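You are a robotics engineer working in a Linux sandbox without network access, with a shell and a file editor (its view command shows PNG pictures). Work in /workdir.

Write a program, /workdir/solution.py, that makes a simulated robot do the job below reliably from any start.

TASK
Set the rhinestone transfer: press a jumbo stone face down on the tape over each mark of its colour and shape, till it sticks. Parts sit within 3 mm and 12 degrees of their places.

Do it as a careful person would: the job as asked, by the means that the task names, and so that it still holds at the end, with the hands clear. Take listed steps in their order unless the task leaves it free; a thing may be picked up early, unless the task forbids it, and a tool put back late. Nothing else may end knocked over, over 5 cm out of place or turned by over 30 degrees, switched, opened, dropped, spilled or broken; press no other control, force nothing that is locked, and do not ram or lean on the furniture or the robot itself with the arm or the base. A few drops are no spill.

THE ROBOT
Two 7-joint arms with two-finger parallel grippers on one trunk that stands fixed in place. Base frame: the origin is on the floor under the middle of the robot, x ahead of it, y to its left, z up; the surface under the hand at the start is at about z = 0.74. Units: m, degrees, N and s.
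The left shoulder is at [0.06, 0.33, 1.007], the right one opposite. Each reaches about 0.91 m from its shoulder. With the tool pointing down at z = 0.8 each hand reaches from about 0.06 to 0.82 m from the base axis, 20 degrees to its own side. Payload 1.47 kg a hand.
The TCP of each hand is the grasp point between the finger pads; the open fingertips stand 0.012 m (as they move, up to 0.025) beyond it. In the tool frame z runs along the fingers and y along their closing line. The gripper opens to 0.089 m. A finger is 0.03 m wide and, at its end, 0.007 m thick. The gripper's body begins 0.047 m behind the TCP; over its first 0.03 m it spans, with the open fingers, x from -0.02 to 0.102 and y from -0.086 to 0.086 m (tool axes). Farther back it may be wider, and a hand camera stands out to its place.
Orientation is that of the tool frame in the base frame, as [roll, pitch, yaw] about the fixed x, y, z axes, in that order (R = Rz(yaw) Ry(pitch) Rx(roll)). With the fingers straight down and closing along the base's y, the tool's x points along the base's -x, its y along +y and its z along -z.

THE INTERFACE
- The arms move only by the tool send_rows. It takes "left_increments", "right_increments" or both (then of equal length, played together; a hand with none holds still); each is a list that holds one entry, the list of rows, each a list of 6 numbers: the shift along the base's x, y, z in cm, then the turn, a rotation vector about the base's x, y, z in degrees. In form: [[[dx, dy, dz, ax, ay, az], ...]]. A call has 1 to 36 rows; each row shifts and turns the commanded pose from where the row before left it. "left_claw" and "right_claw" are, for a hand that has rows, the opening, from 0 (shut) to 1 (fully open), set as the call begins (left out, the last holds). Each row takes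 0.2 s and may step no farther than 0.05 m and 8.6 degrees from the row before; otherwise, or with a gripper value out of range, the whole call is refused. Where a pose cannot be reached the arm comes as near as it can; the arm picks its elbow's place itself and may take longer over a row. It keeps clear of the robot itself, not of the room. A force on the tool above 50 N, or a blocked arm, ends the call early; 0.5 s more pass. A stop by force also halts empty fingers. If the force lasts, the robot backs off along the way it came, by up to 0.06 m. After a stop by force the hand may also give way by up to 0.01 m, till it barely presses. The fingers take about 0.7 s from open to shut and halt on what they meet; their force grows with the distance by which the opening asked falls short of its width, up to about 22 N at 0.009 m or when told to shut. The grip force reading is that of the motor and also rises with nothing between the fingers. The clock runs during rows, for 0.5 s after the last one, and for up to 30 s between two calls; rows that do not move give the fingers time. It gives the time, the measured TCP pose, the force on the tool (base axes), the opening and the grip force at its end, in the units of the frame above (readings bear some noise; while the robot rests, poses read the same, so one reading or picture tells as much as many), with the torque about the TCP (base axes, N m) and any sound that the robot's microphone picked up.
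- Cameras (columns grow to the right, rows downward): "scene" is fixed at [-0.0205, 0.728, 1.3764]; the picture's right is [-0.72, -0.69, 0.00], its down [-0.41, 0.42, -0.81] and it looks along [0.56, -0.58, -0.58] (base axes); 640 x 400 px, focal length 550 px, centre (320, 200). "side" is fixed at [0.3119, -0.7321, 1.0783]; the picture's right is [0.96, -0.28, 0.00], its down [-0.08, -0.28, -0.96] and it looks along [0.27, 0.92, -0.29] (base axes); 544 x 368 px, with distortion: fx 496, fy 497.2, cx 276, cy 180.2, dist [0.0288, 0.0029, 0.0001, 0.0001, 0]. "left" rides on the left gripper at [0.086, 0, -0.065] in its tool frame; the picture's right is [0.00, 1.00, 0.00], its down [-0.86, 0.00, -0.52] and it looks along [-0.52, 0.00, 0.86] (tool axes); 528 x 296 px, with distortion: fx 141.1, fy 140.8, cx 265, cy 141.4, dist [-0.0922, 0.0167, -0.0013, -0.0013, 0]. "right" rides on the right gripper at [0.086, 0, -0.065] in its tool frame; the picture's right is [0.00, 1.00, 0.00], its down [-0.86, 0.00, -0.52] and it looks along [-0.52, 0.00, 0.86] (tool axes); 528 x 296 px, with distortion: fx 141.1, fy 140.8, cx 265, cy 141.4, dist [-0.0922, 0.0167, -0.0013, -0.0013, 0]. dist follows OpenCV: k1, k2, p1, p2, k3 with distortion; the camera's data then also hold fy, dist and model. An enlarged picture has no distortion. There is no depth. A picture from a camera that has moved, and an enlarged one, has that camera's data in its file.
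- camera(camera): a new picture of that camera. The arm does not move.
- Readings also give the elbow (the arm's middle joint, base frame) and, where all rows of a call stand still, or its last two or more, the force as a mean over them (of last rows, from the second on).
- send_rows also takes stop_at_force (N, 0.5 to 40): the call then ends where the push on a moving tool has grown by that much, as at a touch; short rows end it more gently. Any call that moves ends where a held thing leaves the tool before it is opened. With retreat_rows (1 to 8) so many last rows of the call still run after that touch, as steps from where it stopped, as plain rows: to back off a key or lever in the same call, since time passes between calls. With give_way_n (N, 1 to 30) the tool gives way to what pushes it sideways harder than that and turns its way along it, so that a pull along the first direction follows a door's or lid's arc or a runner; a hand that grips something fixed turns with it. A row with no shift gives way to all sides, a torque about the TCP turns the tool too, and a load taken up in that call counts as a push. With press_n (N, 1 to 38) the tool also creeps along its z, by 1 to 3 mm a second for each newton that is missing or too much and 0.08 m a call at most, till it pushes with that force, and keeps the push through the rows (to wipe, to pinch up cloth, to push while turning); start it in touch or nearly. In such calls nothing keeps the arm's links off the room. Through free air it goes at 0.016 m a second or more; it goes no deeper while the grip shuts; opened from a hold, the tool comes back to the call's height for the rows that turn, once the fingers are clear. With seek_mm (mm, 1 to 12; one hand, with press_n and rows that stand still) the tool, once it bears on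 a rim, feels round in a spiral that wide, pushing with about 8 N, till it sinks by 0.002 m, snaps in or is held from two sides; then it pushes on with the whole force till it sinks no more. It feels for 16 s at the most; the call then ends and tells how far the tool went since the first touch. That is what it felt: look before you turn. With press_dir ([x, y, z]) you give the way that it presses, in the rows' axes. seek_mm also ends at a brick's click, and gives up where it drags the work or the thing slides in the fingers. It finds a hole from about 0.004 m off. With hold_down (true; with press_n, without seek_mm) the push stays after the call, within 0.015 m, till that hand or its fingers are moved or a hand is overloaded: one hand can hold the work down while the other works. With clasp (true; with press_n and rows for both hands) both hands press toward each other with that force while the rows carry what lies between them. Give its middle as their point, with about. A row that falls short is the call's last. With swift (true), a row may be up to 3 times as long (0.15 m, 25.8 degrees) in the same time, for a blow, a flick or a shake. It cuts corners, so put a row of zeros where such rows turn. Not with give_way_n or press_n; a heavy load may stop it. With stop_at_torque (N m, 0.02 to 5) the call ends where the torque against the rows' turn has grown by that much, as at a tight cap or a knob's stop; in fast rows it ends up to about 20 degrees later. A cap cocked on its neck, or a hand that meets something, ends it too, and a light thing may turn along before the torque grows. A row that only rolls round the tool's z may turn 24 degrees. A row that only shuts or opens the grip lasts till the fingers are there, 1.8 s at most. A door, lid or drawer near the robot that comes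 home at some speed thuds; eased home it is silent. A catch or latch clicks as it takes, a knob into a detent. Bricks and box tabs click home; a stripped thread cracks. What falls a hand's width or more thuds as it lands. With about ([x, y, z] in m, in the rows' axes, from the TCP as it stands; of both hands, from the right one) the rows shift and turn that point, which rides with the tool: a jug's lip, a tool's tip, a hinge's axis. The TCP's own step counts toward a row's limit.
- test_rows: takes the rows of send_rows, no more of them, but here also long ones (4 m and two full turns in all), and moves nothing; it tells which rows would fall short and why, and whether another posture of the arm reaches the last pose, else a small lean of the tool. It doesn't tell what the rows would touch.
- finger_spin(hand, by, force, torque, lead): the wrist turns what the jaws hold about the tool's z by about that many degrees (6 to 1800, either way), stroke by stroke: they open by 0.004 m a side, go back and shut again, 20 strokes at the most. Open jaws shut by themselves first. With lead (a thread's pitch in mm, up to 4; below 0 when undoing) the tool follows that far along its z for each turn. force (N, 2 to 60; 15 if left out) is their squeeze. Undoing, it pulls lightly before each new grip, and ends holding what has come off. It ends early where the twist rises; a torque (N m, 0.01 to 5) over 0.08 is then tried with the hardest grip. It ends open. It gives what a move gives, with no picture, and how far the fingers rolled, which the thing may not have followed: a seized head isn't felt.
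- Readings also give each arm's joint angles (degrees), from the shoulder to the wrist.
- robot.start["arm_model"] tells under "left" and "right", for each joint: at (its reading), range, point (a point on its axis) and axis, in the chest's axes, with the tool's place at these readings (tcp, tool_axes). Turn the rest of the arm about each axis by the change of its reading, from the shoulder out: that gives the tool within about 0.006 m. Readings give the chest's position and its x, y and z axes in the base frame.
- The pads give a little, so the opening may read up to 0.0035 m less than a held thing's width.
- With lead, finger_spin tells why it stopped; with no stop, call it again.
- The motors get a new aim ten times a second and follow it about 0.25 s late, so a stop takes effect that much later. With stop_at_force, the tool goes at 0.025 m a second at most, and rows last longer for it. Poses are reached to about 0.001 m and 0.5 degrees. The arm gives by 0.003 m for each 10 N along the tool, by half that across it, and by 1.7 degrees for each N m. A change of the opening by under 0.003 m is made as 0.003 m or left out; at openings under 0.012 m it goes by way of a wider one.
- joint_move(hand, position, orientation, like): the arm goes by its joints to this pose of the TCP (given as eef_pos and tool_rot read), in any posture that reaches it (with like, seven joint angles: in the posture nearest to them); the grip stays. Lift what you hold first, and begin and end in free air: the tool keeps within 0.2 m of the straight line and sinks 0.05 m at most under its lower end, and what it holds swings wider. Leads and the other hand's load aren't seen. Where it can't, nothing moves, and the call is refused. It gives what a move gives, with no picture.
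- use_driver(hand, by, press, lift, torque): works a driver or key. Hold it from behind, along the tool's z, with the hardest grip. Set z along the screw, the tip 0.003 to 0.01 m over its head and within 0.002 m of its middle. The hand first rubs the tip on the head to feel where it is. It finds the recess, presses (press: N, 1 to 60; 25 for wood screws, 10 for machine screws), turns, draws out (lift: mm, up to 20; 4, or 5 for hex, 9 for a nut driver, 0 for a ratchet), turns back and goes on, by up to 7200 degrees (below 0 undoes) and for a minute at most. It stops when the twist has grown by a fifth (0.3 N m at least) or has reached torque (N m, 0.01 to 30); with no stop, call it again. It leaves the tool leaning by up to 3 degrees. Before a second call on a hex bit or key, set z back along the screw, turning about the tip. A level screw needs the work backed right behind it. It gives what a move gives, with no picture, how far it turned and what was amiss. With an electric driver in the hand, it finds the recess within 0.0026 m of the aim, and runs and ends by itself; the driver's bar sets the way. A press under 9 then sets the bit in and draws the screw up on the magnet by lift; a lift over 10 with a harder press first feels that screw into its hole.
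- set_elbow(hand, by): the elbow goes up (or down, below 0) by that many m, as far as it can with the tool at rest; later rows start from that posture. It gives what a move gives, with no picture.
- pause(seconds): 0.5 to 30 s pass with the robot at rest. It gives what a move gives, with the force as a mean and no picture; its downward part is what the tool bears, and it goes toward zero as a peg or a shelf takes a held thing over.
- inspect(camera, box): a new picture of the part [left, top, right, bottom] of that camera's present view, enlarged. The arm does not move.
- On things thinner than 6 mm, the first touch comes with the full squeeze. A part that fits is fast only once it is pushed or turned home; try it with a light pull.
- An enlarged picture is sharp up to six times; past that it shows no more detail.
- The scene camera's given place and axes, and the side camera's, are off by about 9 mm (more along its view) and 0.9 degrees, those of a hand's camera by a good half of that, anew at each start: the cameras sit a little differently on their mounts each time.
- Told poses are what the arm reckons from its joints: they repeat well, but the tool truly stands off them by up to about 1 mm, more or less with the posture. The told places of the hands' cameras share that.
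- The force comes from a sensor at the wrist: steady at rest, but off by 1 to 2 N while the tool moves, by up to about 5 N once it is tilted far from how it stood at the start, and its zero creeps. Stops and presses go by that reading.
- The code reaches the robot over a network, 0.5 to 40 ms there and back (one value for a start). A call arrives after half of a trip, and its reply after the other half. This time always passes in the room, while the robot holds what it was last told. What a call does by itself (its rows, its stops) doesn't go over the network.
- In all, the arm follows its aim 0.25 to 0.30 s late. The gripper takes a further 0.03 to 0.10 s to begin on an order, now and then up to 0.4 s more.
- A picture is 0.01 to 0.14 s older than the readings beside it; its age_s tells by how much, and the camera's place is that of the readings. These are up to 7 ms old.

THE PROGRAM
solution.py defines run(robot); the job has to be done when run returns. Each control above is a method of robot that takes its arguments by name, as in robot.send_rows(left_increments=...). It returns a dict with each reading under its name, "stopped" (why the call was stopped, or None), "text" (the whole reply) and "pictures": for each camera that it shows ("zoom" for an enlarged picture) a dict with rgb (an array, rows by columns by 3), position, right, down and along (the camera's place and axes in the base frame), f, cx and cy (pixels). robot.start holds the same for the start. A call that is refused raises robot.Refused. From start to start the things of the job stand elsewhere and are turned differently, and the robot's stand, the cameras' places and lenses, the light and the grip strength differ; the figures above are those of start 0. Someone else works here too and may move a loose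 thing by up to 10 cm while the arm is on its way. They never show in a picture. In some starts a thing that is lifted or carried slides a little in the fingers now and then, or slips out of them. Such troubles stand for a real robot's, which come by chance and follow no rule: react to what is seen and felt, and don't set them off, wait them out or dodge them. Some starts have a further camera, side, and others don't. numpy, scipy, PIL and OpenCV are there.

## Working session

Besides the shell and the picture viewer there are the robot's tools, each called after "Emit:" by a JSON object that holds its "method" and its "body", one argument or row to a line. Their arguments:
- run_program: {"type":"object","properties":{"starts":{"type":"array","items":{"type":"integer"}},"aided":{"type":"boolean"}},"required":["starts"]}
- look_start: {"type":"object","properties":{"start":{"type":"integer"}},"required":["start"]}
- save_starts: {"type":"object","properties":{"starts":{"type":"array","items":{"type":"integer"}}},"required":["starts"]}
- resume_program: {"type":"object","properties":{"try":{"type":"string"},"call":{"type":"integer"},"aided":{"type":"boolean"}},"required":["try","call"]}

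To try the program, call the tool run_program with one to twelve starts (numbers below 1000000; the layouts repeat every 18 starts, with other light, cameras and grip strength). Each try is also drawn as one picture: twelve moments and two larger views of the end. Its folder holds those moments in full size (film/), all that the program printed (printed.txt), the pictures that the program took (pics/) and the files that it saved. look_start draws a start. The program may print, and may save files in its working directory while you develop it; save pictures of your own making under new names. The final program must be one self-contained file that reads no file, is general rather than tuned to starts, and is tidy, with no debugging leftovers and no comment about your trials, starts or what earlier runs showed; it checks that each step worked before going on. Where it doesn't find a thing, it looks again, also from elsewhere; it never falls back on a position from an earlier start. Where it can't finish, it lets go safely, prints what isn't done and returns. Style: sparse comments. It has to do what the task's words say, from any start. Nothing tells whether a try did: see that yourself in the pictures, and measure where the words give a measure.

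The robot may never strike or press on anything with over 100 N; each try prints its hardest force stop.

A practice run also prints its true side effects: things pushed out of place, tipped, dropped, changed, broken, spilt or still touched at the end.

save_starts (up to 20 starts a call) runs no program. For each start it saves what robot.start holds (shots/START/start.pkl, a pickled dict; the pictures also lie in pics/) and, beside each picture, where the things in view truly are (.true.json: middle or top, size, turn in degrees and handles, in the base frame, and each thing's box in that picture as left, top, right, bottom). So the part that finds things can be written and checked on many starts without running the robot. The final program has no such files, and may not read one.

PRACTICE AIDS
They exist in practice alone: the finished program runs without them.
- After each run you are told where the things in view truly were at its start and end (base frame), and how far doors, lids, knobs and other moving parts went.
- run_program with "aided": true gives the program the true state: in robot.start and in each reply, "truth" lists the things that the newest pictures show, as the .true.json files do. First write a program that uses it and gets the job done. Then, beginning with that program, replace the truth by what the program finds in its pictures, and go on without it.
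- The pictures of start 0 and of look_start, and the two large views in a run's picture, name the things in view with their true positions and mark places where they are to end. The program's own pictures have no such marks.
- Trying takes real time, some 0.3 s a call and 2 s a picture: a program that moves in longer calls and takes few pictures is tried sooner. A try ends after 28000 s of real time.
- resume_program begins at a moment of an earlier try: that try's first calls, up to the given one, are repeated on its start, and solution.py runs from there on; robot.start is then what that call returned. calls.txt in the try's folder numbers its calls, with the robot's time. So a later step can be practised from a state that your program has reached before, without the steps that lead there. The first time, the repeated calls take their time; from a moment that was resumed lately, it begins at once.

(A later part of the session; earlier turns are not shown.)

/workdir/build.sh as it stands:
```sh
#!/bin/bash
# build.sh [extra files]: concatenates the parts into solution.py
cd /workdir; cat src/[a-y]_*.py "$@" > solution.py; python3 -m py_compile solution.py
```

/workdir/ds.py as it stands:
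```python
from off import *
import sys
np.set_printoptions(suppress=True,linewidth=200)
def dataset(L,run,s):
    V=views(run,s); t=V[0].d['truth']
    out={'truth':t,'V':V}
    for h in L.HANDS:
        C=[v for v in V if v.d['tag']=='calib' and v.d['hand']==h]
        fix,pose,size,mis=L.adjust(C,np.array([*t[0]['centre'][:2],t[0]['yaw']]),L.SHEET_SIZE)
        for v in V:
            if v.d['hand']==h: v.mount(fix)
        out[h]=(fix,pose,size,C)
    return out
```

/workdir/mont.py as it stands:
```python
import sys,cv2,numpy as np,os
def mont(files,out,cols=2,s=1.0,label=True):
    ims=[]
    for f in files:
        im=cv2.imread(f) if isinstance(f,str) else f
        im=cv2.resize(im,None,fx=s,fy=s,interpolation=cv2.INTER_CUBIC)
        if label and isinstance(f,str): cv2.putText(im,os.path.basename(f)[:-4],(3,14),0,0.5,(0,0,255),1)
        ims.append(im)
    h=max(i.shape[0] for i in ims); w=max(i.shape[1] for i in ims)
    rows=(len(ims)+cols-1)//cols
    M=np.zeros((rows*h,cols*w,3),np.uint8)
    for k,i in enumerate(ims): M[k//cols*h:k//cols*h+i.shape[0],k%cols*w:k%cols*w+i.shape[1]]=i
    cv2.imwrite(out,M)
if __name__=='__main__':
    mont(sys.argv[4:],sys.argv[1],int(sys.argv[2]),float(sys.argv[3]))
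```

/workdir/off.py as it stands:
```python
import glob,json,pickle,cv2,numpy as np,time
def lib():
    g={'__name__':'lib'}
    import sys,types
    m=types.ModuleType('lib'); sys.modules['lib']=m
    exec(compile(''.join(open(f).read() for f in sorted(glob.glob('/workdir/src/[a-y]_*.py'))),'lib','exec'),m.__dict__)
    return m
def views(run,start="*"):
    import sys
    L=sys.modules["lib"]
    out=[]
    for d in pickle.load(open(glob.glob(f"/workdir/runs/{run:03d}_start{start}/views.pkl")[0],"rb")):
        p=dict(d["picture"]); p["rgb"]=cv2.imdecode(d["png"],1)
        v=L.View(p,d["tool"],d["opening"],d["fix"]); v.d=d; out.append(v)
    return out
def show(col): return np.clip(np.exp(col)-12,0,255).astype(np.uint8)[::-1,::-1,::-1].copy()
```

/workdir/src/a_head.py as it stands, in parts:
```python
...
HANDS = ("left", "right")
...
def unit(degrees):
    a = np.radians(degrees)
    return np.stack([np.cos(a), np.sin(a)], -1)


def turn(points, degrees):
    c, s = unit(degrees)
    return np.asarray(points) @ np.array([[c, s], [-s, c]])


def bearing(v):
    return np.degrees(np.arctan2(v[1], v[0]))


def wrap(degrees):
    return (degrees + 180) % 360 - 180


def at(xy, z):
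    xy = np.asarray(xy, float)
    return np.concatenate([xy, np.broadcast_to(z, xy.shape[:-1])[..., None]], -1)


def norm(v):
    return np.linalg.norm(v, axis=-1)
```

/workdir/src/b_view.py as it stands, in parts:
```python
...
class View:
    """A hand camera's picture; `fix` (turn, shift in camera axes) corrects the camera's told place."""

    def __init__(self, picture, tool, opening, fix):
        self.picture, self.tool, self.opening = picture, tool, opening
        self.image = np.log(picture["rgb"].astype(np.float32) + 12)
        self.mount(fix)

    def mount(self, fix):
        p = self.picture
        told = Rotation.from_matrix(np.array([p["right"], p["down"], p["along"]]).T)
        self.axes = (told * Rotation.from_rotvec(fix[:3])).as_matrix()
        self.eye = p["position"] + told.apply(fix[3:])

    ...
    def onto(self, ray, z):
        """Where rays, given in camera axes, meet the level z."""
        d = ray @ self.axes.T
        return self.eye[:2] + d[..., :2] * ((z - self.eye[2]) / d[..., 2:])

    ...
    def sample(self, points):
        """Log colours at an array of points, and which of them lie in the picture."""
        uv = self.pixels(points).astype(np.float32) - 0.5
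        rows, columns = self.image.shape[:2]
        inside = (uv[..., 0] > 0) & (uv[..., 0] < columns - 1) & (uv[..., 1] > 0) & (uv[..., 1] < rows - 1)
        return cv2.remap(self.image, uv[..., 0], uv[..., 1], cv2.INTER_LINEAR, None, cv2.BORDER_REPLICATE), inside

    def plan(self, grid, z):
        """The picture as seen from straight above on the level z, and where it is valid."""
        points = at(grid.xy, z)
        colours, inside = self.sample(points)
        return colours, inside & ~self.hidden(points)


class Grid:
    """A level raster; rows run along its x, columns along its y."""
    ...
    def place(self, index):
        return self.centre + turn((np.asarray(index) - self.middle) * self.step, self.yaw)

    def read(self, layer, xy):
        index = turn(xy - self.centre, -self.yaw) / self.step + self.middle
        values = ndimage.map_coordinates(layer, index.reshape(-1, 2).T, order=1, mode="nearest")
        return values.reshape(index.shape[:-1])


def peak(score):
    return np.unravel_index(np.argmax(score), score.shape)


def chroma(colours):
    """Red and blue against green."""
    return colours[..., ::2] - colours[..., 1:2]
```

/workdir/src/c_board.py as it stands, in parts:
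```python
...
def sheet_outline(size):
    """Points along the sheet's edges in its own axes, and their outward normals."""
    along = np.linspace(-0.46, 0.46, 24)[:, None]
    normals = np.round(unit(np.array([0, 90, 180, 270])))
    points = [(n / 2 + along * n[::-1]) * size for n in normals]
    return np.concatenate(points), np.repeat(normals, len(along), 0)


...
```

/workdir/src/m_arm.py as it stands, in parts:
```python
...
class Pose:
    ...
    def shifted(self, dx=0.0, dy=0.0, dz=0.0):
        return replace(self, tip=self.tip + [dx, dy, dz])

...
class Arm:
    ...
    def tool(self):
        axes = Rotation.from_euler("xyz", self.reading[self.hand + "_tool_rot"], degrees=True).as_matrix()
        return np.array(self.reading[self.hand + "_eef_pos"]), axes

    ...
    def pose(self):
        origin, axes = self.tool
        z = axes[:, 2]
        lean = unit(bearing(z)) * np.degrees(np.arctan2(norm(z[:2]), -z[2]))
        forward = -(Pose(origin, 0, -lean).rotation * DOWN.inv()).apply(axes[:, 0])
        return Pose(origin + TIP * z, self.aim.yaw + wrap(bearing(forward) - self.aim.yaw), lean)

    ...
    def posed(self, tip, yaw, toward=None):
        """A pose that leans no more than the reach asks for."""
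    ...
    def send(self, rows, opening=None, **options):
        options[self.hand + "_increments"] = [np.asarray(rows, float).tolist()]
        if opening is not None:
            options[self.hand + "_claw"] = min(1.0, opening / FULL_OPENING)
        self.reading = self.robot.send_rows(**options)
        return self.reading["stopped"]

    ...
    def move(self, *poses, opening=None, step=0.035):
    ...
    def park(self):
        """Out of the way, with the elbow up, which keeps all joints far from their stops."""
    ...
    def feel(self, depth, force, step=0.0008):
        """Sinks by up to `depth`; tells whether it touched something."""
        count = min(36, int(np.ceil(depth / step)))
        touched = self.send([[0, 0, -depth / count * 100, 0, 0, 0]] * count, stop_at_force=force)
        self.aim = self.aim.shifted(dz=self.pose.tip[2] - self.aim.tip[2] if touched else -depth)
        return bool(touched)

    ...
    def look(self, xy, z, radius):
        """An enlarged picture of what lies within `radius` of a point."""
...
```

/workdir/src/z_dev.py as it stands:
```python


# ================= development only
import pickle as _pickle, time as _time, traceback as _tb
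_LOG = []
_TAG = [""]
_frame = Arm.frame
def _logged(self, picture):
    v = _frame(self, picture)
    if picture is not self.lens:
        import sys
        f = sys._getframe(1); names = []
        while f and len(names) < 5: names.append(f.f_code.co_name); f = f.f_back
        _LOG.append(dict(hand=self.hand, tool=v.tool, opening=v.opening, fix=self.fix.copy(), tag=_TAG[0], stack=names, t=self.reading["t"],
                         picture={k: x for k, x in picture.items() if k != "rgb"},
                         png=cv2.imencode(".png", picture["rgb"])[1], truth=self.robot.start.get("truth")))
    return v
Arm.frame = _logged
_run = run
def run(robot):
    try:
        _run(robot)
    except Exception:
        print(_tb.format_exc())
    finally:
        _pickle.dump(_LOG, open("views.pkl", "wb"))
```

View /workdir/v/m0.png

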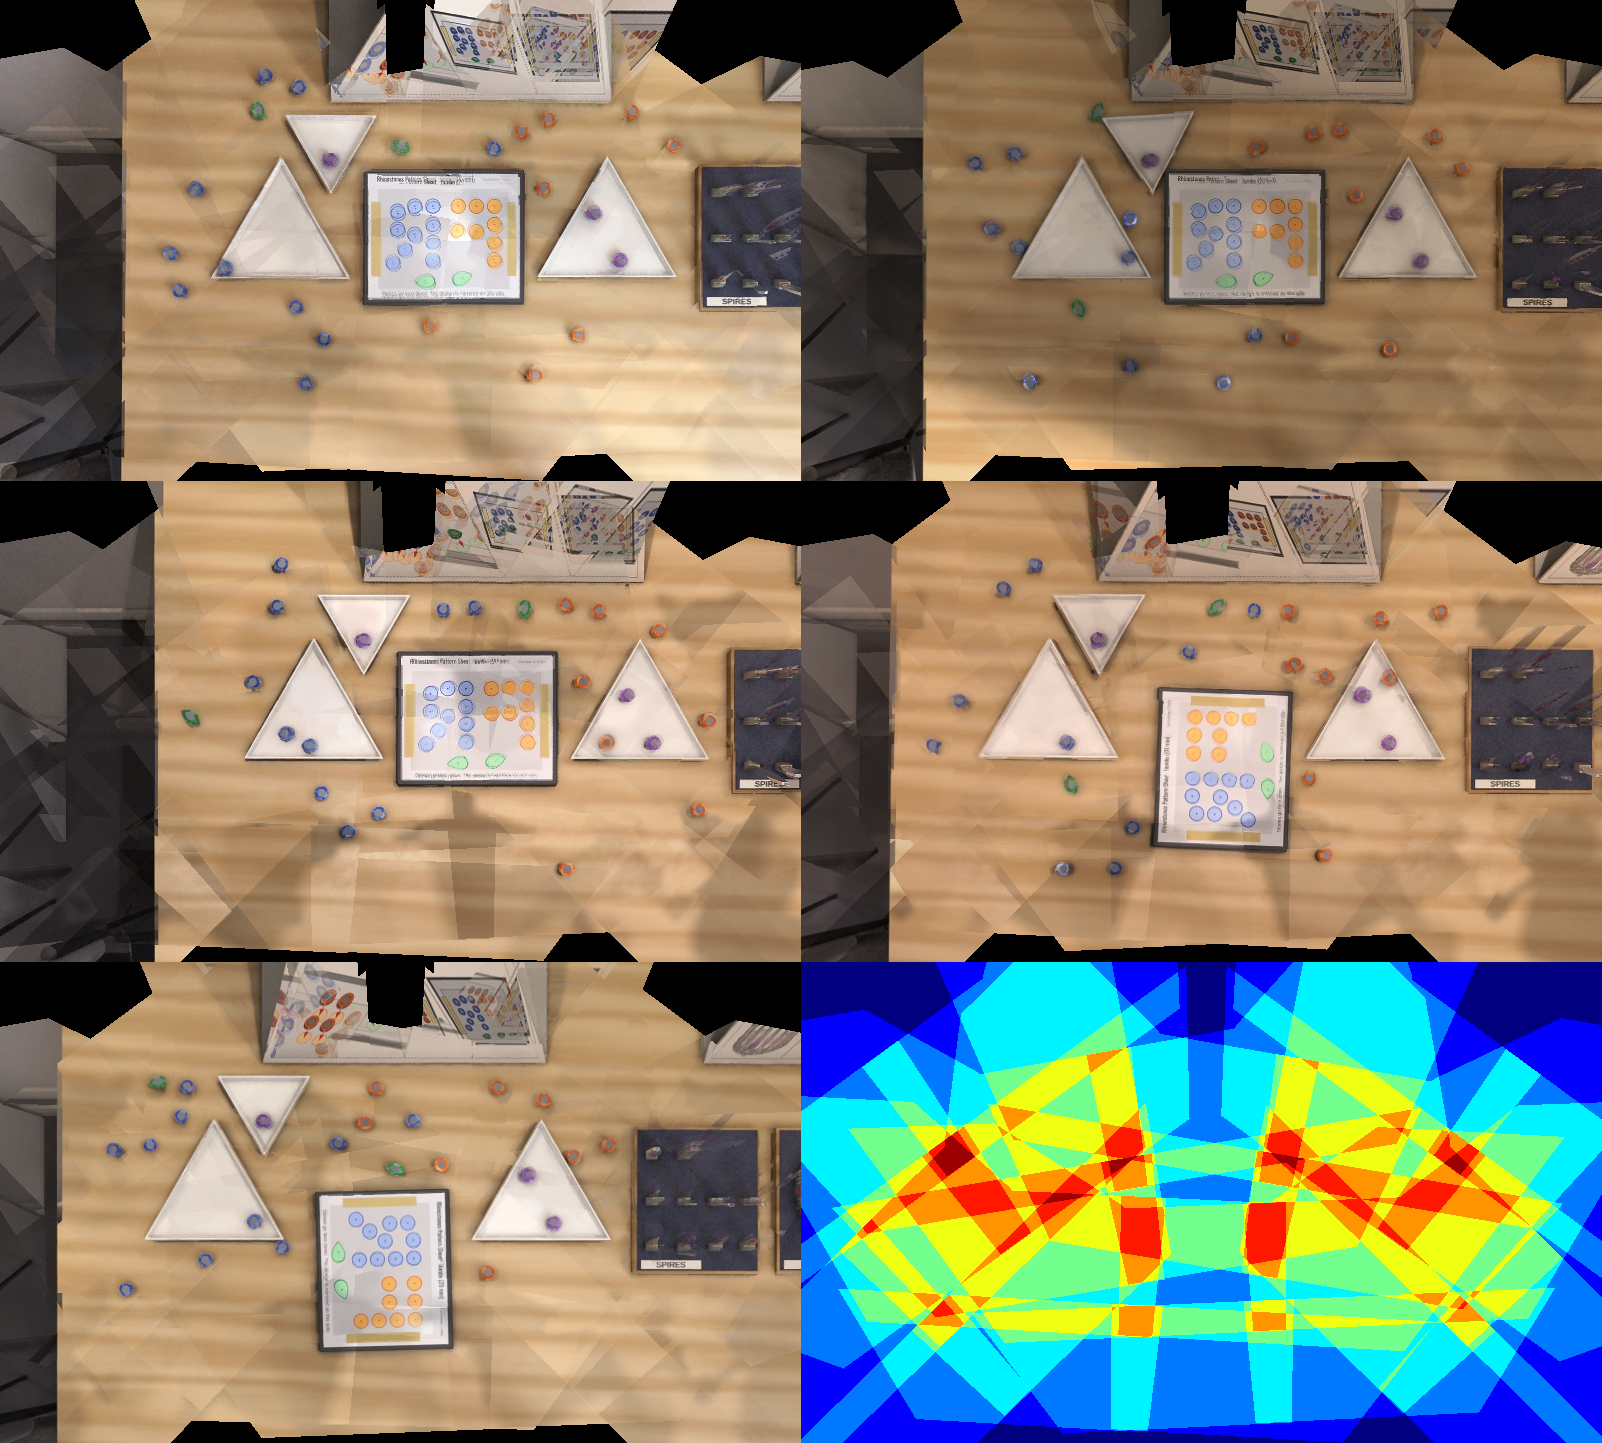

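```bash
cd /workdir; cat > ex1.py <<'E'


def run(robot):
    np.set_printoptions(suppress=True)
    arms = [Arm(robot, h) for h in HANDS]
    for arm in arms: arm.park()
    arm = arms[0]
    arm.fix = np.r_[np.radians([-0.18, -0.74, 0.23]), 0.0017, 0.0018, -0.0138]
    def where(xy):
        t = robot.camera(camera="left")["truth"]
        print([(a["centre"], a["tilt"]) for a in t if norm(np.array(a["centre"][:2]) - xy) < 0.05])
    for xy in ((0.505, 0.18), (0.56, 0.18), (0.45, 0.22)):
        arm.move(arm.posed(at(xy, 0.79), 10), arm.posed(at(xy, 0.765), 10), opening=0)
        arm.feel(0.028, 1.0)
        print(xy, arm.pose.tip.round(4), arm.force)
        arm.move(arm.aim.shifted(dz=0.03))
    xy = np.array([0.519, 0.263])
    arm.move(arm.posed(at(xy + [0.02, 0], 0.80), 30))
    arm.look(xy, 0.753, 0.04); where(xy)
    way = unit(-60)
    arm.move(arm.posed(at(xy + way * 0.009, 0.78), 120), arm.posed(at(xy + way * 0.009, 0.762), 120))
    arm.feel(0.02, 1.0, 0.0006)
    print(arm.pose.tip.round(4), arm.force); where(xy)
    arm.send([np.zeros(6)] * 2 + [np.r_[way * 0.25, 0, 0, 0, 0]] * 16, press_n=3)
    print(arm.pose.tip.round(4), arm.force, arm.reading["stopped"]); where(xy + way * 0.02)
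    arm.aim = arm.pose
    arm.send([[0, 0, 1, 0, 0, 0]] * 4); arm.aim = arm.pose
    arm.move(arm.posed(at(xy + [0.04, -0.02], 0.80), 30))
    arm.look(xy, 0.753, 0.06); where(xy + way * 0.02)
E
./build.sh ex1.py src/z_dev.py
```

```text
(no output)
```

Emit:
{"method": "run_program", "body": {
  "starts": [1],
  "aided": true
}}

```text
start 1: the program ran to its end; ended at 49 s after 25 calls; force stops 0; side effects: none; picture: runs/015_start1/film.png
truly, at the start (base frame, m): pattern board middle [0.565, -0.065, 0.746], turned -90.0 degrees; jumbo orange stone middle [0.433, -0.046, 0.744], turned 57.0 degrees; jumbo orange stone middle [0.638, -0.215, 0.744], turned -51.0 degrees; jumbo orange stone middle [0.741, -0.221, 0.744], turned -74.0 degrees; jumbo orange stone middle [0.702, -0.41, 0.744], turned 150.0 degrees; jumbo orange stone middle [0.361, -0.204, 0.744], turned -78.0 degrees; jumbo orange stone middle [0.723, -0.181, 0.744], turned 80.0 degrees; jumbo orange stone middle [0.418, -0.269, 0.744], turned 94.0 degrees; jumbo orange stone middle [0.752, -0.348, 0.744], turned 135.0 degrees; jumbo blue stone middle [0.413, 0.114, 0.744], turned 81.0 degrees; jumbo blue stone middle [0.541, 0.345, 0.744], turned -154.0 degrees; jumbo blue stone middle [0.638, 0.308, 0.744], turned -108.0 degrees; jumbo blue stone middle [0.485, 0.331, 0.744], turned 136.0 degrees; jumbo blue stone middle [0.345, 0.141, 0.744], turned -13.0 degrees; jumbo blue stone middle [0.462, 0.156, 0.744], turned -129.0 degrees; jumbo blue stone middle [0.519, 0.263, 0.749], turned -150.0 degrees
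truly, at the end (base frame, m): pattern board middle [0.565, -0.065, 0.746], turned -90.0 degrees; jumbo orange stone middle [0.433, -0.046, 0.744], turned 57.0 degrees; jumbo orange stone middle [0.638, -0.215, 0.744], turned -51.0 degrees; jumbo orange stone middle [0.741, -0.221, 0.744], turned -74.0 degrees; jumbo orange stone middle [0.702, -0.41, 0.744], turned 150.0 degrees; jumbo orange stone middle [0.361, -0.204, 0.744], turned -78.0 degrees; jumbo orange stone middle [0.723, -0.181, 0.744], turned 80.0 degrees; jumbo orange stone middle [0.418, -0.269, 0.744], turned 94.0 degrees; jumbo orange stone middle [0.752, -0.348, 0.744], turned 135.0 degrees; jumbo blue stone middle [0.413, 0.114, 0.744], turned 81.0 degrees; jumbo blue stone middle [0.541, 0.345, 0.744], turned -154.0 degrees; jumbo blue stone middle [0.638, 0.308, 0.744], turned -108.0 degrees; jumbo blue stone middle [0.485, 0.331, 0.744], turned 136.0 degrees; jumbo blue stone middle [0.345, 0.141, 0.744], turned -13.0 degrees; jumbo blue stone middle [0.462, 0.156, 0.744], turned -129.0 degrees; jumbo blue stone middle [0.521, 0.257, 0.749], turned -150.0 degrees
(0.505, 0.18) [0.5057 0.18   0.7478] [0.2 0.2 0.6]
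(0.56, 0.18) [0.5602 0.1805 0.7432] [ 0.  -0.1 -0.2]
(0.45, 0.22) [0.4504 0.2205 0.764 ] [ 0.  -0.1  0.2]
[([0.519, 0.262, 0.749], 0)]
[0.5238 0.2549 0.7515] [ 0.4 -0.2  0.2]
[([0.518, 0.262, 0.748], 0)]
[0.5444 0.2197 0.743 ] [0.1 0.2 0.1] None
[([0.521, 0.257, 0.749], 0)]
[([0.521, 0.257, 0.749], 0)]
```

```bash
cd /workdir; ls runs/015_start1/pics; python3 mont.py v/m0.png 3 1 runs/015_start1/pics/0{1,2}*.png; cat runs/015_start1/calls.txt | tr '\n' ';'
```

```text
000_left.json
000_left.png
000_right.json
000_right.png
000_scene.json
000_scene.png
000_side.json
000_side.png
020_zoom.json
020_zoom.png
021_left.json
021_left.png
025_left.json
025_left.png
027_left.json
027_left.png
031_zoom.json
031_zoom.png
032_left.json
032_left.png
1 3.0 s send_rows;2 4.3 s joint_move;3 6.7 s send_rows;4 8.7 s joint_move;5 11.9 s send_rows;6 17.3 s send_rows;7 18.2 s send_rows;8 19.6 s send_rows;9 25.7 s send_rows;10 26.7 s send_rows;11 28.5 s send_rows;12 29.8 s send_rows;13 30.8 s send_rows;14 32.1 s send_rows;15 32.2 s inspect;16 32.2 s camera;17 35.6 s send_rows;18 39.9 s send_rows;19 39.9 s camera;20 44.0 s send_rows;21 44.1 s camera;22 45.4 s send_rows;23 48.6 s send_rows;24 48.6 s inspect;25 48.7 s camera;[ WARN:0@0.007] global loadsave.cpp:275 findDecoder imread_('runs/015_start1/pics/01*.png'): can't open/read file: check file path/integrity
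Traceback (most recent call last):
  File "/workdir/mont.py", line 15, in <module>
    mont(sys.argv[4:],sys.argv[1],int(sys.argv[2]),float(sys.argv[3]))
    ~~~~^^^^^^^^^^^^^^^^^^^^^^^^^^^^^^^^^^^^^^^^^^^^^^^^^^^^^^^^^^^^^^
  File "/workdir/mont.py", line 6, in mont
    im=cv2.resize(im,None,fx=s,fy=s,interpolation=cv2.INTER_CUBIC)
cv2.error: OpenCV(4.12.0) /io/opencv/modules/imgproc/src/resize.cpp:4208: error: (-215:Assertion failed) !ssize.empty() in function 'resize'
```

View /workdir/v/m0.png

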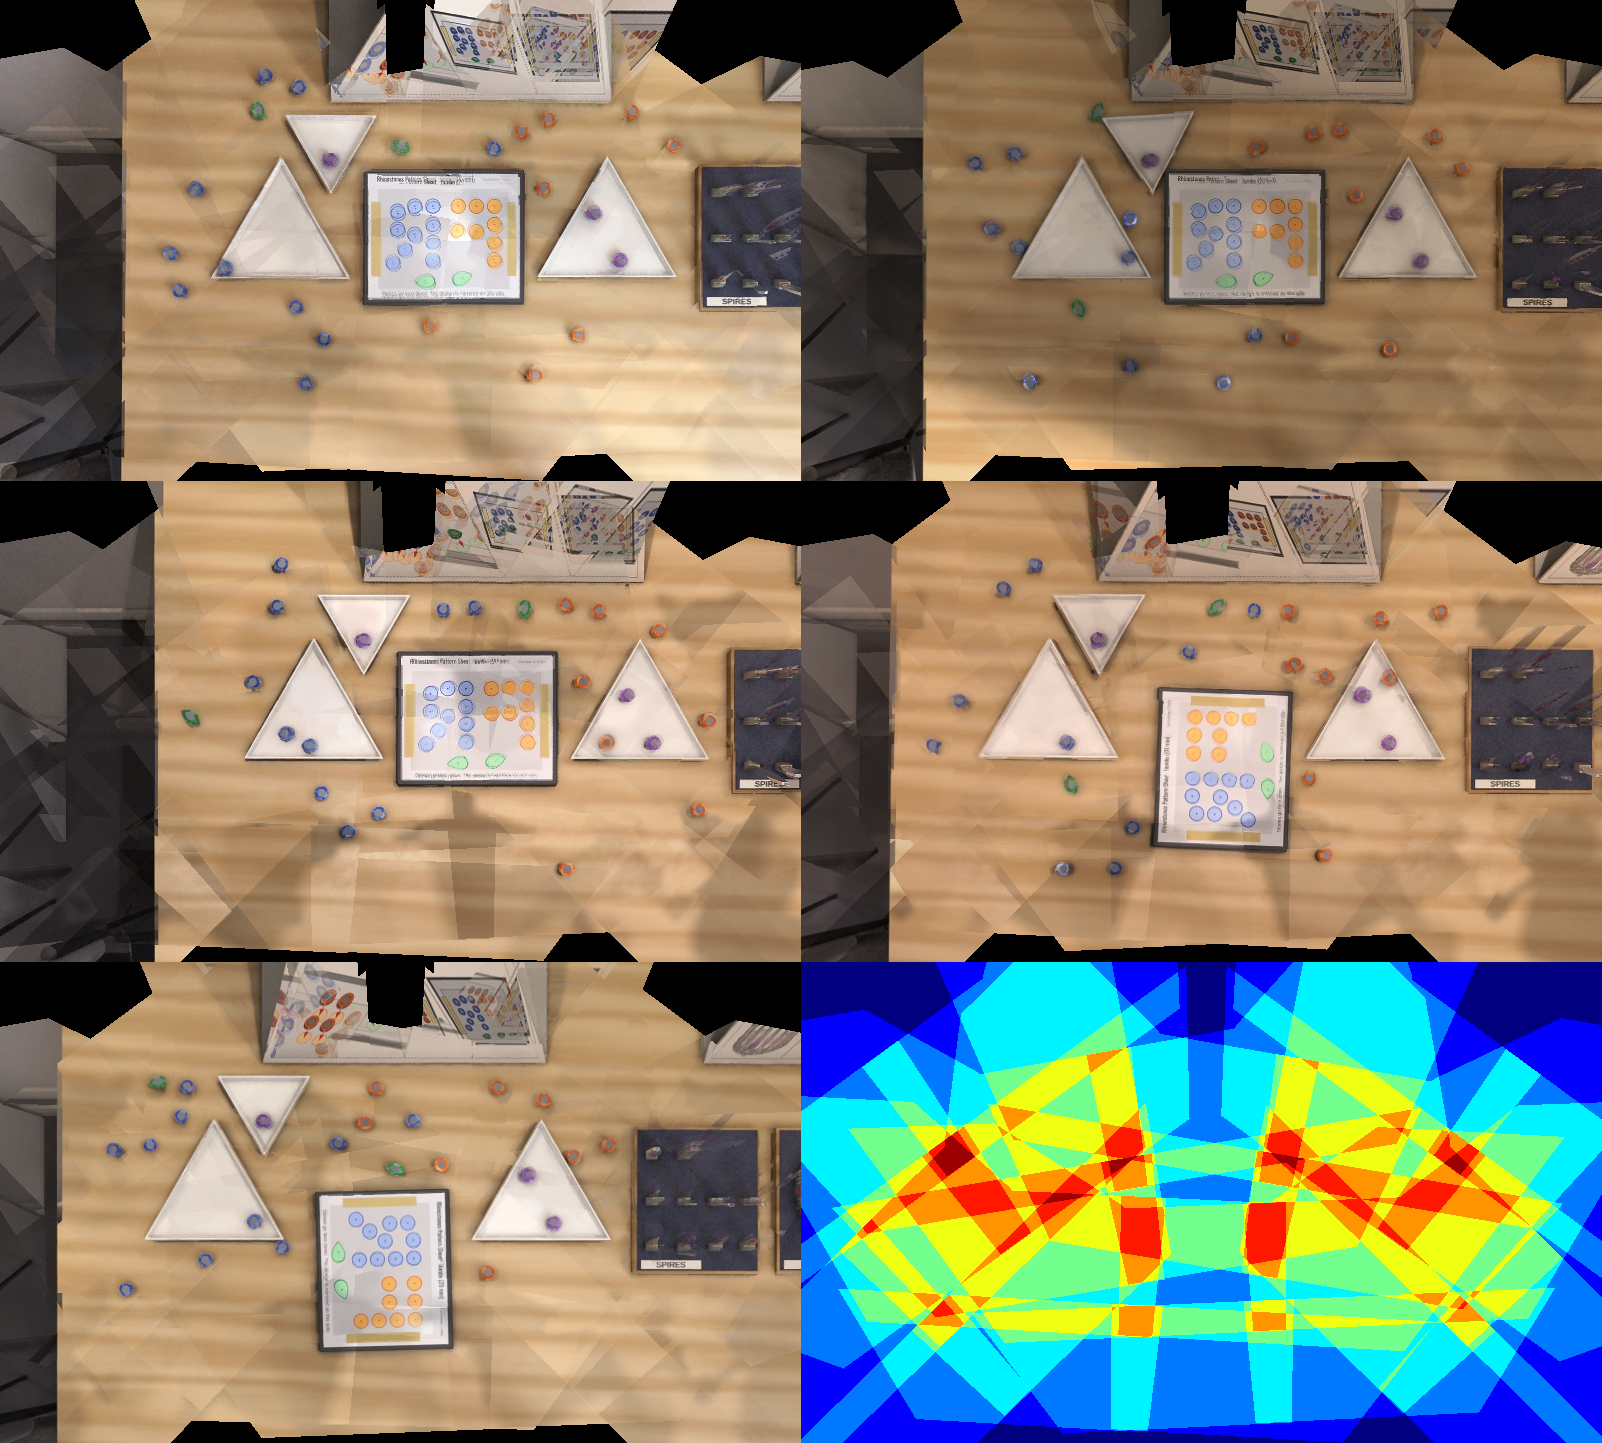

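```bash
cd /workdir; python3 mont.py v/m1.png 3 0.9 runs/015_start1/pics/0{2,3}*.png
```

```text
(no output)
```

View /workdir/v/m1.png

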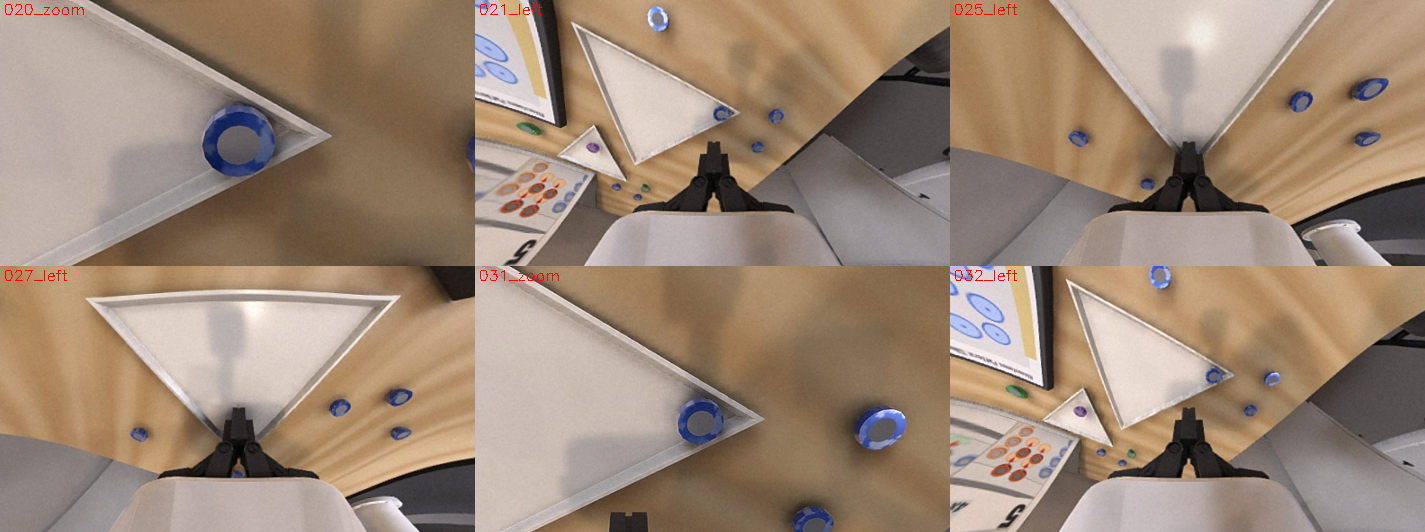

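```bash
cd /workdir; python3 - <<'E'
from ds import *
from mont import mont
L=lib()
ims=[]
for s in (1,2,4,7,11,13):
    D=dataset(L,14,s)
    for h in L.HANDS:
        fix,pose,size,C=D[h]
        pts,n=L.sheet_outline(size)
        W=L.at(pose[:2]+L.turn(pts-n*0.003,pose[2]),L.BOARD_Z)[None]
        w=[]
        for v in C[:4]:
            c,ok=v.sample(W); w.append(np.median(c[ok],0))
        w=np.array(w); wc=L.chroma(w).mean(0)
        wood=[]
        for v in [v for v in D['V'] if v.d['tag'] in('close',) and v.d['hand']==h]:
            g=L.Grid(v.tool[0][:2]+[0.02,0],0.03,0.00025)
            c,ok=v.plan(g,0.749); ims.append(show(c)[::2,::2].copy())
            m=np.median(c[ok],0); wood.append(np.r_[L.chroma(m)-wc,m.mean()])
        print(s,h[0],'white',wc.round(2),L.chroma(w).std(0).round(3),w.mean(1).round(2),'wood',np.round(wood,2).tolist())
mont(ims,'v/m1.png',12,1.1)
E
```

```text
1 l white [0.03 0.01] [0.004 0.005] [5.52 5.51 5.5  5.4 ] wood [[0.14000000059604645, -0.2199999988079071, 4.820000171661377], [0.12999999523162842, -0.23000000417232513, 4.909999847412109], [0.14000000059604645, -0.23999999463558197, 4.900000095367432], [0.14000000059604645, -0.23999999463558197, 4.949999809265137]]
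1 r white [-0.    0.01] [0.005 0.016] [5.51 5.57 5.48 5.57] wood [[0.17000000178813934, -0.27000001072883606, 5.059999942779541], [0.1599999964237213, -0.23000000417232513, 5.239999771118164], [0.1599999964237213, -0.25, 5.0], [0.1899999976158142, -0.2800000011920929, 4.920000076293945]]
2 l white [ 0.06 -0.03] [0.008 0.005] [5.05 5.03 4.99 5.03] wood [[0.1599999964237213, -0.1899999976158142, 4.480000019073486], [0.17000000178813934, -0.23999999463558197, 4.550000190734863], [0.1599999964237213, -0.25, 4.559999942779541]]
2 r white [ 0.08 -0.06] [0.003 0.003] [5.19 5.14 5.18 5.19] wood [[0.1599999964237213, -0.20999999344348907, 4.710000038146973], [0.1599999964237213, -0.23999999463558197, 4.860000133514404], [0.23000000417232513, -0.27000001072883606, 4.710000038146973], [0.1899999976158142, -0.25999999046325684, 4.5], [0.20000000298023224, -0.30000001192092896, 4.760000228881836]]
4 l white [0.03 0.  ] [0.009 0.005] [5.52 5.53 5.51 5.39] wood [[0.15000000596046448, -0.20000000298023224, 4.840000152587891], [0.009999999776482582, 0.07000000029802322, 4.920000076293945], [0.1899999976158142, -0.25999999046325684, 4.78000020980835]]
4 r white [ 0.07 -0.02] [0.004 0.001] [5.45 5.37 5.42 5.44] wood [[0.17000000178813934, -0.25, 4.78000020980835], [0.20000000298023224, -0.28999999165534973, 4.730000019073486], [0.18000000715255737, -0.25999999046325684, 4.760000228881836], [0.03999999910593033, -0.029999999329447746, 5.099999904632568], [0.12999999523162842, -0.25, 5.070000171661377]]
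7 l white [ 0.07 -0.03] [0.011 0.003] [5.46 5.48 5.54 5.38] wood [[0.20000000298023224, -0.27000001072883606, 4.829999923706055], [0.15000000596046448, -0.20000000298023224, 4.960000038146973], [0.17000000178813934, -0.25, 4.900000095367432]]
7 r white [ 0.09 -0.03] [0.007 0.003] [5.4  5.43 5.36 5.35] wood [[0.14000000059604645, -0.2199999988079071, 4.630000114440918], [0.2199999988079071, -0.23999999463558197, 4.800000190734863], [0.1899999976158142, -0.23999999463558197, 4.809999942779541], [0.20999999344348907, -0.3100000023841858, 4.679999828338623], [0.1899999976158142, -0.28999999165534973, 4.809999942779541]]
11 l white [ 0.03 -0.01] [0.002 0.002] [5.52 5.51 5.52 5.55] wood [[0.1899999976158142, -0.28999999165534973, 4.860000133514404], [0.1599999964237213, -0.27000001072883606, 4.940000057220459], [0.029999999329447746, -0.029999999329447746, 5.170000076293945], [0.17000000178813934, -0.23000000417232513, 4.929999828338623]]
11 r white [ 0.04 -0.  ] [0.006 0.009] [5.34 5.38 5.36 5.32] wood [[0.14000000059604645, -0.23000000417232513, 4.840000152587891], [0.18000000715255737, -0.28999999165534973, 4.949999809265137], [0.2199999988079071, -0.27000001072883606, 4.829999923706055], [0.20000000298023224, -0.28999999165534973, 4.800000190734863]]
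13 l white [ 0.02 -0.  ] [0.006 0.   ] [5.51 5.44 5.49 5.22] wood [[0.18000000715255737, -0.25, 4.909999847412109], [0.019999999552965164, -0.019999999552965164, 5.150000095367432], [0.15000000596046448, -0.20999999344348907, 4.820000171661377], [0.18000000715255737, -0.2199999988079071, 4.840000152587891]]
13 r white [ 0.01 -0.02] [0.009 0.005] [5.49 5.38 5.47 5.46] wood [[0.18000000715255737, -0.2800000011920929, 5.150000095367432], [0.18000000715255737, -0.28999999165534973, 4.800000190734863], [0.14000000059604645, -0.25999999046325684, 5.25], [0.17000000178813934, -0.27000001072883606, 4.800000190734863]]
```

View /workdir/v/m1.png

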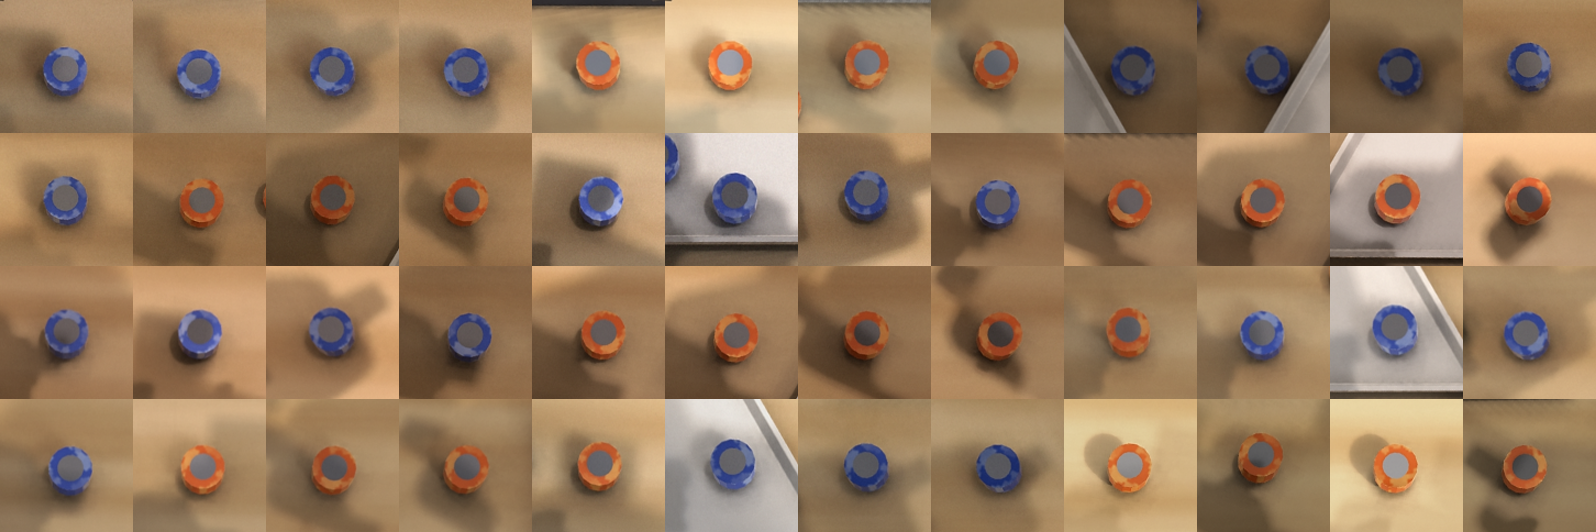

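```bash
cd /workdir; cat > src/d_stones.py <<'E'


# ---------------------------------------------------------------- stones

def unlike(a, b):
    """Colour distance that makes little of shadows."""
    d = a - b
    return np.sqrt((chroma(d) ** 2).sum(-1) + (0.5 * d.mean(-1)) ** 2)


def colour_name(tint):
    name = min(HUES, key=lambda n: abs(wrap(bearing(tint) - HUES[n])))
    return name if norm(tint) > 0.15 else None


def find_backs(view, grid, z):
    """Places on the level z where a plain grey back is ringed by something else, best first."""
    colours, valid = view.plan(grid, z)
    smooth = cv2.GaussianBlur(colours, None, 0.0006 / grid.step)
    core = cv2.GaussianBlur(colours, None, 0.0016 / grid.step)
    rows, columns = np.nonzero((norm(chroma(core)) < 0.2) & (ndimage.distance_transform_edt(np.pad(valid, 1))[1:-1, 1:-1]
                                                           > 0.0092 / grid.step))

    def around(radius, count):
        steps = np.round(unit(np.arange(count) * 360 / count) * radius / grid.step).astype(int)
        return unlike(smooth[rows + steps[:, :1], columns + steps[:, 1:]], core[rows, columns])

    ring = np.sort(np.minimum(around(0.008, 12), 0.6), 0)
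    score = np.zeros(valid.shape, np.float32)
    score[rows, columns] = ring[1:7].mean(0) - around(0.0035, 6).mean(0) - 0.5 * norm(chroma(core[rows, columns]))
    found = []
    while score.max() > 0.1:
        index = peak(score)
        found.append((grid.place(index), score[index]))
        score[norm(grid.xy - found[-1][0]) < 0.012] = 0
    return found
E
python3 - <<'E'
s=open('src/a_head.py').read()
s=s.replace('HANDS =','HUES = {"blue": 110, "orange": -40, "green": -145, "purple": 55}\nHANDS =')
open('src/a_head.py','w').write(s)
s=open('src/b_view.py').read()
s=s.replace('''corrects the camera's told place."""''','''corrects the camera's told place."""''').replace('opening, fix):\n        self.picture','opening, fix, cast=0):\n        self.picture').replace('+ 12)\n','+ 12) - np.float32(cast)\n')
open('src/b_view.py','w').write(s)
s=open('ds.py').read()
s=s.replace('''        for v in V:
            if v.d['hand']==h: v.mount(fix)''','''        pts,n=L.sheet_outline(size)
        W=L.at(pose[:2]+L.turn(pts-n*0.003,pose[2]),L.BOARD_Z)[None]
        w=np.median(np.concatenate([v.sample(W)[0][0] for v in C[:3]]),0); w-=w[1]
        for v in V:
            if v.d['hand']==h: v.mount(fix); v.image-=w''')
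open('ds.py','w').write(s)
E
cat > t3.py <<'E'
from ds import *
from mont import mont
L=lib()
ims=[]
for s in (1,2,4,7,11,13):
    D=dataset(L,14,s)
    T=np.array([t['centre'] for t in D['truth'][1:]])
    t0=time.time(); det=[]
    for v in [v for v in D['V'] if v.d['tag']=='survey']:
        p=v.picture; c=v.onto(np.array([(264-p['cx'])/p['f'],(148-p['cy'])/p['f'],1]),0.75)
        g=L.Grid(c,0.28,0.0008)
        for xy,sc in L.find_backs(v,g,0.75): det.append((xy,sc,v))
    print(s,'time',time.time()-t0,len(det))
    cl=[]
    for d in sorted(det,key=lambda d:-d[1]):
        for c in cl:
            if L.norm(c[0][0]-d[0])<0.008: c.append(d); break
        else: cl.append([d])
    print([ (len(c),round(float(c[0][1]),2),round(float(c[-1][1]),2)) for c in cl][:40], len(cl))
    print('missing',[t for t in T if min(L.norm(c[0][0]-t[:2]) for c in cl)>0.006])
    for c in cl[:32]:
        ims.append(show(c[0][2].plan(L.Grid(c[0][0],0.018,0.0004),0.75)[0]))
    while len(ims)%16: ims.append(np.zeros((5,5,3),np.uint8))
mont(ims,'v/m1.png',16,1)
E
python3 t3.py
```

```text
1 time 8.14326524734497 558
[(4, 0.58, 0.57), (5, 0.58, 0.55), (4, 0.58, 0.12), (4, 0.58, 0.55), (3, 0.58, 0.53), (2, 0.57, 0.57), (2, 0.57, 0.21), (3, 0.57, 0.56), (5, 0.56, 0.49), (6, 0.56, 0.49), (4, 0.56, 0.28), (5, 0.52, 0.44), (1, 0.5, 0.5), (5, 0.49, 0.34), (2, 0.48, 0.48), (5, 0.47, 0.39), (2, 0.47, 0.46), (5, 0.46, 0.37), (4, 0.45, 0.38), (3, 0.42, 0.31), (3, 0.41, 0.34), (5, 0.4, 0.32), (4, 0.4, 0.28), (4, 0.39, 0.34), (1, 0.32, 0.32), (1, 0.3, 0.3), (4, 0.3, 0.27), (1, 0.29, 0.29), (2, 0.28, 0.12), (1, 0.27, 0.27), (2, 0.27, 0.17), (2, 0.27, 0.15), (1, 0.27, 0.27), (5, 0.27, 0.21), (2, 0.26, 0.25), (1, 0.26, 0.26), (1, 0.26, 0.26), (1, 0.26, 0.26), (1, 0.25, 0.25), (1, 0.25, 0.25)] 299
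missing []
2 time 7.845645427703857 557
[(5, 0.58, 0.56), (3, 0.58, 0.55), (4, 0.58, 0.55), (5, 0.58, 0.45), (6, 0.58, 0.37), (3, 0.57, 0.55), (2, 0.57, 0.56), (2, 0.57, 0.56), (4, 0.57, 0.48), (3, 0.56, 0.5), (4, 0.55, 0.3), (4, 0.52, 0.44), (1, 0.5, 0.5), (5, 0.49, 0.38), (7, 0.46, 0.33), (2, 0.44, 0.36), (6, 0.44, 0.26), (3, 0.43, 0.39), (5, 0.43, 0.3), (7, 0.42, 0.24), (4, 0.41, 0.27), (2, 0.4, 0.34), (4, 0.39, 0.34), (5, 0.38, 0.28), (4, 0.31, 0.29), (1, 0.31, 0.31), (5, 0.3, 0.19), (1, 0.29, 0.29), (4, 0.29, 0.22), (1, 0.28, 0.28), (1, 0.28, 0.28), (3, 0.28, 0.27), (1, 0.28, 0.28), (1, 0.28, 0.28), (1, 0.27, 0.27), (1, 0.27, 0.27), (1, 0.26, 0.26), (1, 0.26, 0.26), (1, 0.26, 0.26), (1, 0.26, 0.26)] 286
missing []
4 time 7.797396183013916 512
[(4, 0.58, 0.56), (5, 0.58, 0.56), (4, 0.58, 0.49), (5, 0.57, 0.29), (6, 0.57, 0.43), (3, 0.57, 0.29), (5, 0.57, 0.43), (2, 0.57, 0.56), (5, 0.56, 0.44), (3, 0.56, 0.52), (6, 0.56, 0.23), (5, 0.52, 0.38), (5, 0.51, 0.34), (4, 0.5, 0.44), (4, 0.5, 0.41), (7, 0.49, 0.29), (6, 0.48, 0.2), (2, 0.48, 0.26), (3, 0.46, 0.34), (4, 0.44, 0.23), (3, 0.43, 0.33), (4, 0.4, 0.29), (3, 0.38, 0.29), (2, 0.36, 0.11), (1, 0.33, 0.33), (4, 0.3, 0.28), (1, 0.29, 0.29), (1, 0.29, 0.29), (2, 0.27, 0.27), (4, 0.26, 0.14), (1, 0.26, 0.26), (1, 0.26, 0.26), (3, 0.25, 0.16), (1, 0.25, 0.25), (1, 0.25, 0.25), (6, 0.24, 0.15), (1, 0.24, 0.24), (1, 0.24, 0.24), (1, 0.23, 0.23), (1, 0.23, 0.23)] 261
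missing []
7 time 7.211167097091675 472
[(4, 0.59, 0.54), (6, 0.59, 0.56), (5, 0.58, 0.33), (4, 0.58, 0.56), (5, 0.57, 0.55), (4, 0.57, 0.24), (4, 0.57, 0.45), (3, 0.56, 0.22), (3, 0.56, 0.54), (6, 0.56, 0.35), (5, 0.55, 0.29), (1, 0.52, 0.52), (4, 0.52, 0.42), (1, 0.51, 0.51), (2, 0.5, 0.41), (3, 0.46, 0.34), (2, 0.46, 0.4), (3, 0.46, 0.1), (5, 0.45, 0.37), (1, 0.44, 0.44), (4, 0.42, 0.23), (6, 0.42, 0.22), (2, 0.41, 0.34), (4, 0.4, 0.24), (5, 0.4, 0.27), (2, 0.39, 0.27), (1, 0.35, 0.35), (3, 0.34, 0.21), (1, 0.34, 0.34), (2, 0.31, 0.12), (1, 0.31, 0.31), (1, 0.29, 0.29), (4, 0.27, 0.24), (1, 0.27, 0.27), (2, 0.27, 0.26), (1, 0.27, 0.27), (1, 0.26, 0.26), (1, 0.26, 0.26), (4, 0.26, 0.22), (1, 0.23, 0.23)] 272
missing []
11 time 7.840075969696045 528
[(4, 0.58, 0.55), (5, 0.58, 0.54), (6, 0.57, 0.37), (5, 0.57, 0.45), (4, 0.57, 0.54), (2, 0.56, 0.55), (4, 0.56, 0.45), (3, 0.56, 0.56), (4, 0.56, 0.47), (2, 0.55, 0.55), (5, 0.53, 0.41), (1, 0.53, 0.53), (2, 0.5, 0.46), (4, 0.47, 0.3), (5, 0.46, 0.36), (3, 0.46, 0.34), (4, 0.45, 0.35), (4, 0.44, 0.37), (3, 0.42, 0.37), (5, 0.42, 0.32), (2, 0.39, 0.37), (3, 0.39, 0.29), (1, 0.39, 0.39), (7, 0.39, 0.17), (3, 0.38, 0.21), (1, 0.37, 0.37), (3, 0.36, 0.25), (1, 0.36, 0.36), (1, 0.36, 0.36), (1, 0.35, 0.35), (1, 0.35, 0.35), (1, 0.35, 0.35), (2, 0.35, 0.34), (1, 0.34, 0.34), (1, 0.34, 0.34), (2, 0.33, 0.15), (2, 0.33, 0.31), (1, 0.33, 0.33), (3, 0.31, 0.12), (1, 0.31, 0.31)] 303
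missing []
13 time 7.887909889221191 490
[(5, 0.58, 0.56), (4, 0.58, 0.53), (4, 0.58, 0.56), (4, 0.58, 0.44), (6, 0.58, 0.24), (7, 0.57, 0.5), (4, 0.57, 0.56), (3, 0.57, 0.54), (4, 0.56, 0.53), (4, 0.56, 0.16), (4, 0.54, 0.33), (3, 0.54, 0.44), (4, 0.48, 0.44), (4, 0.47, 0.36), (1, 0.46, 0.46), (5, 0.46, 0.4), (2, 0.45, 0.4), (4, 0.45, 0.35), (2, 0.43, 0.43), (4, 0.43, 0.19), (6, 0.42, 0.37), (7, 0.4, 0.26), (6, 0.39, 0.25), (3, 0.35, 0.24), (5, 0.33, 0.28), (1, 0.31, 0.31), (2, 0.3, 0.3), (3, 0.3, 0.26), (1, 0.29, 0.29), (1, 0.29, 0.29), (1, 0.28, 0.28), (1, 0.28, 0.28), (1, 0.28, 0.28), (1, 0.27, 0.27), (3, 0.27, 0.18), (1, 0.27, 0.27), (3, 0.26, 0.23), (1, 0.26, 0.26), (4, 0.26, 0.22), (1, 0.26, 0.26)] 239
missing []
```

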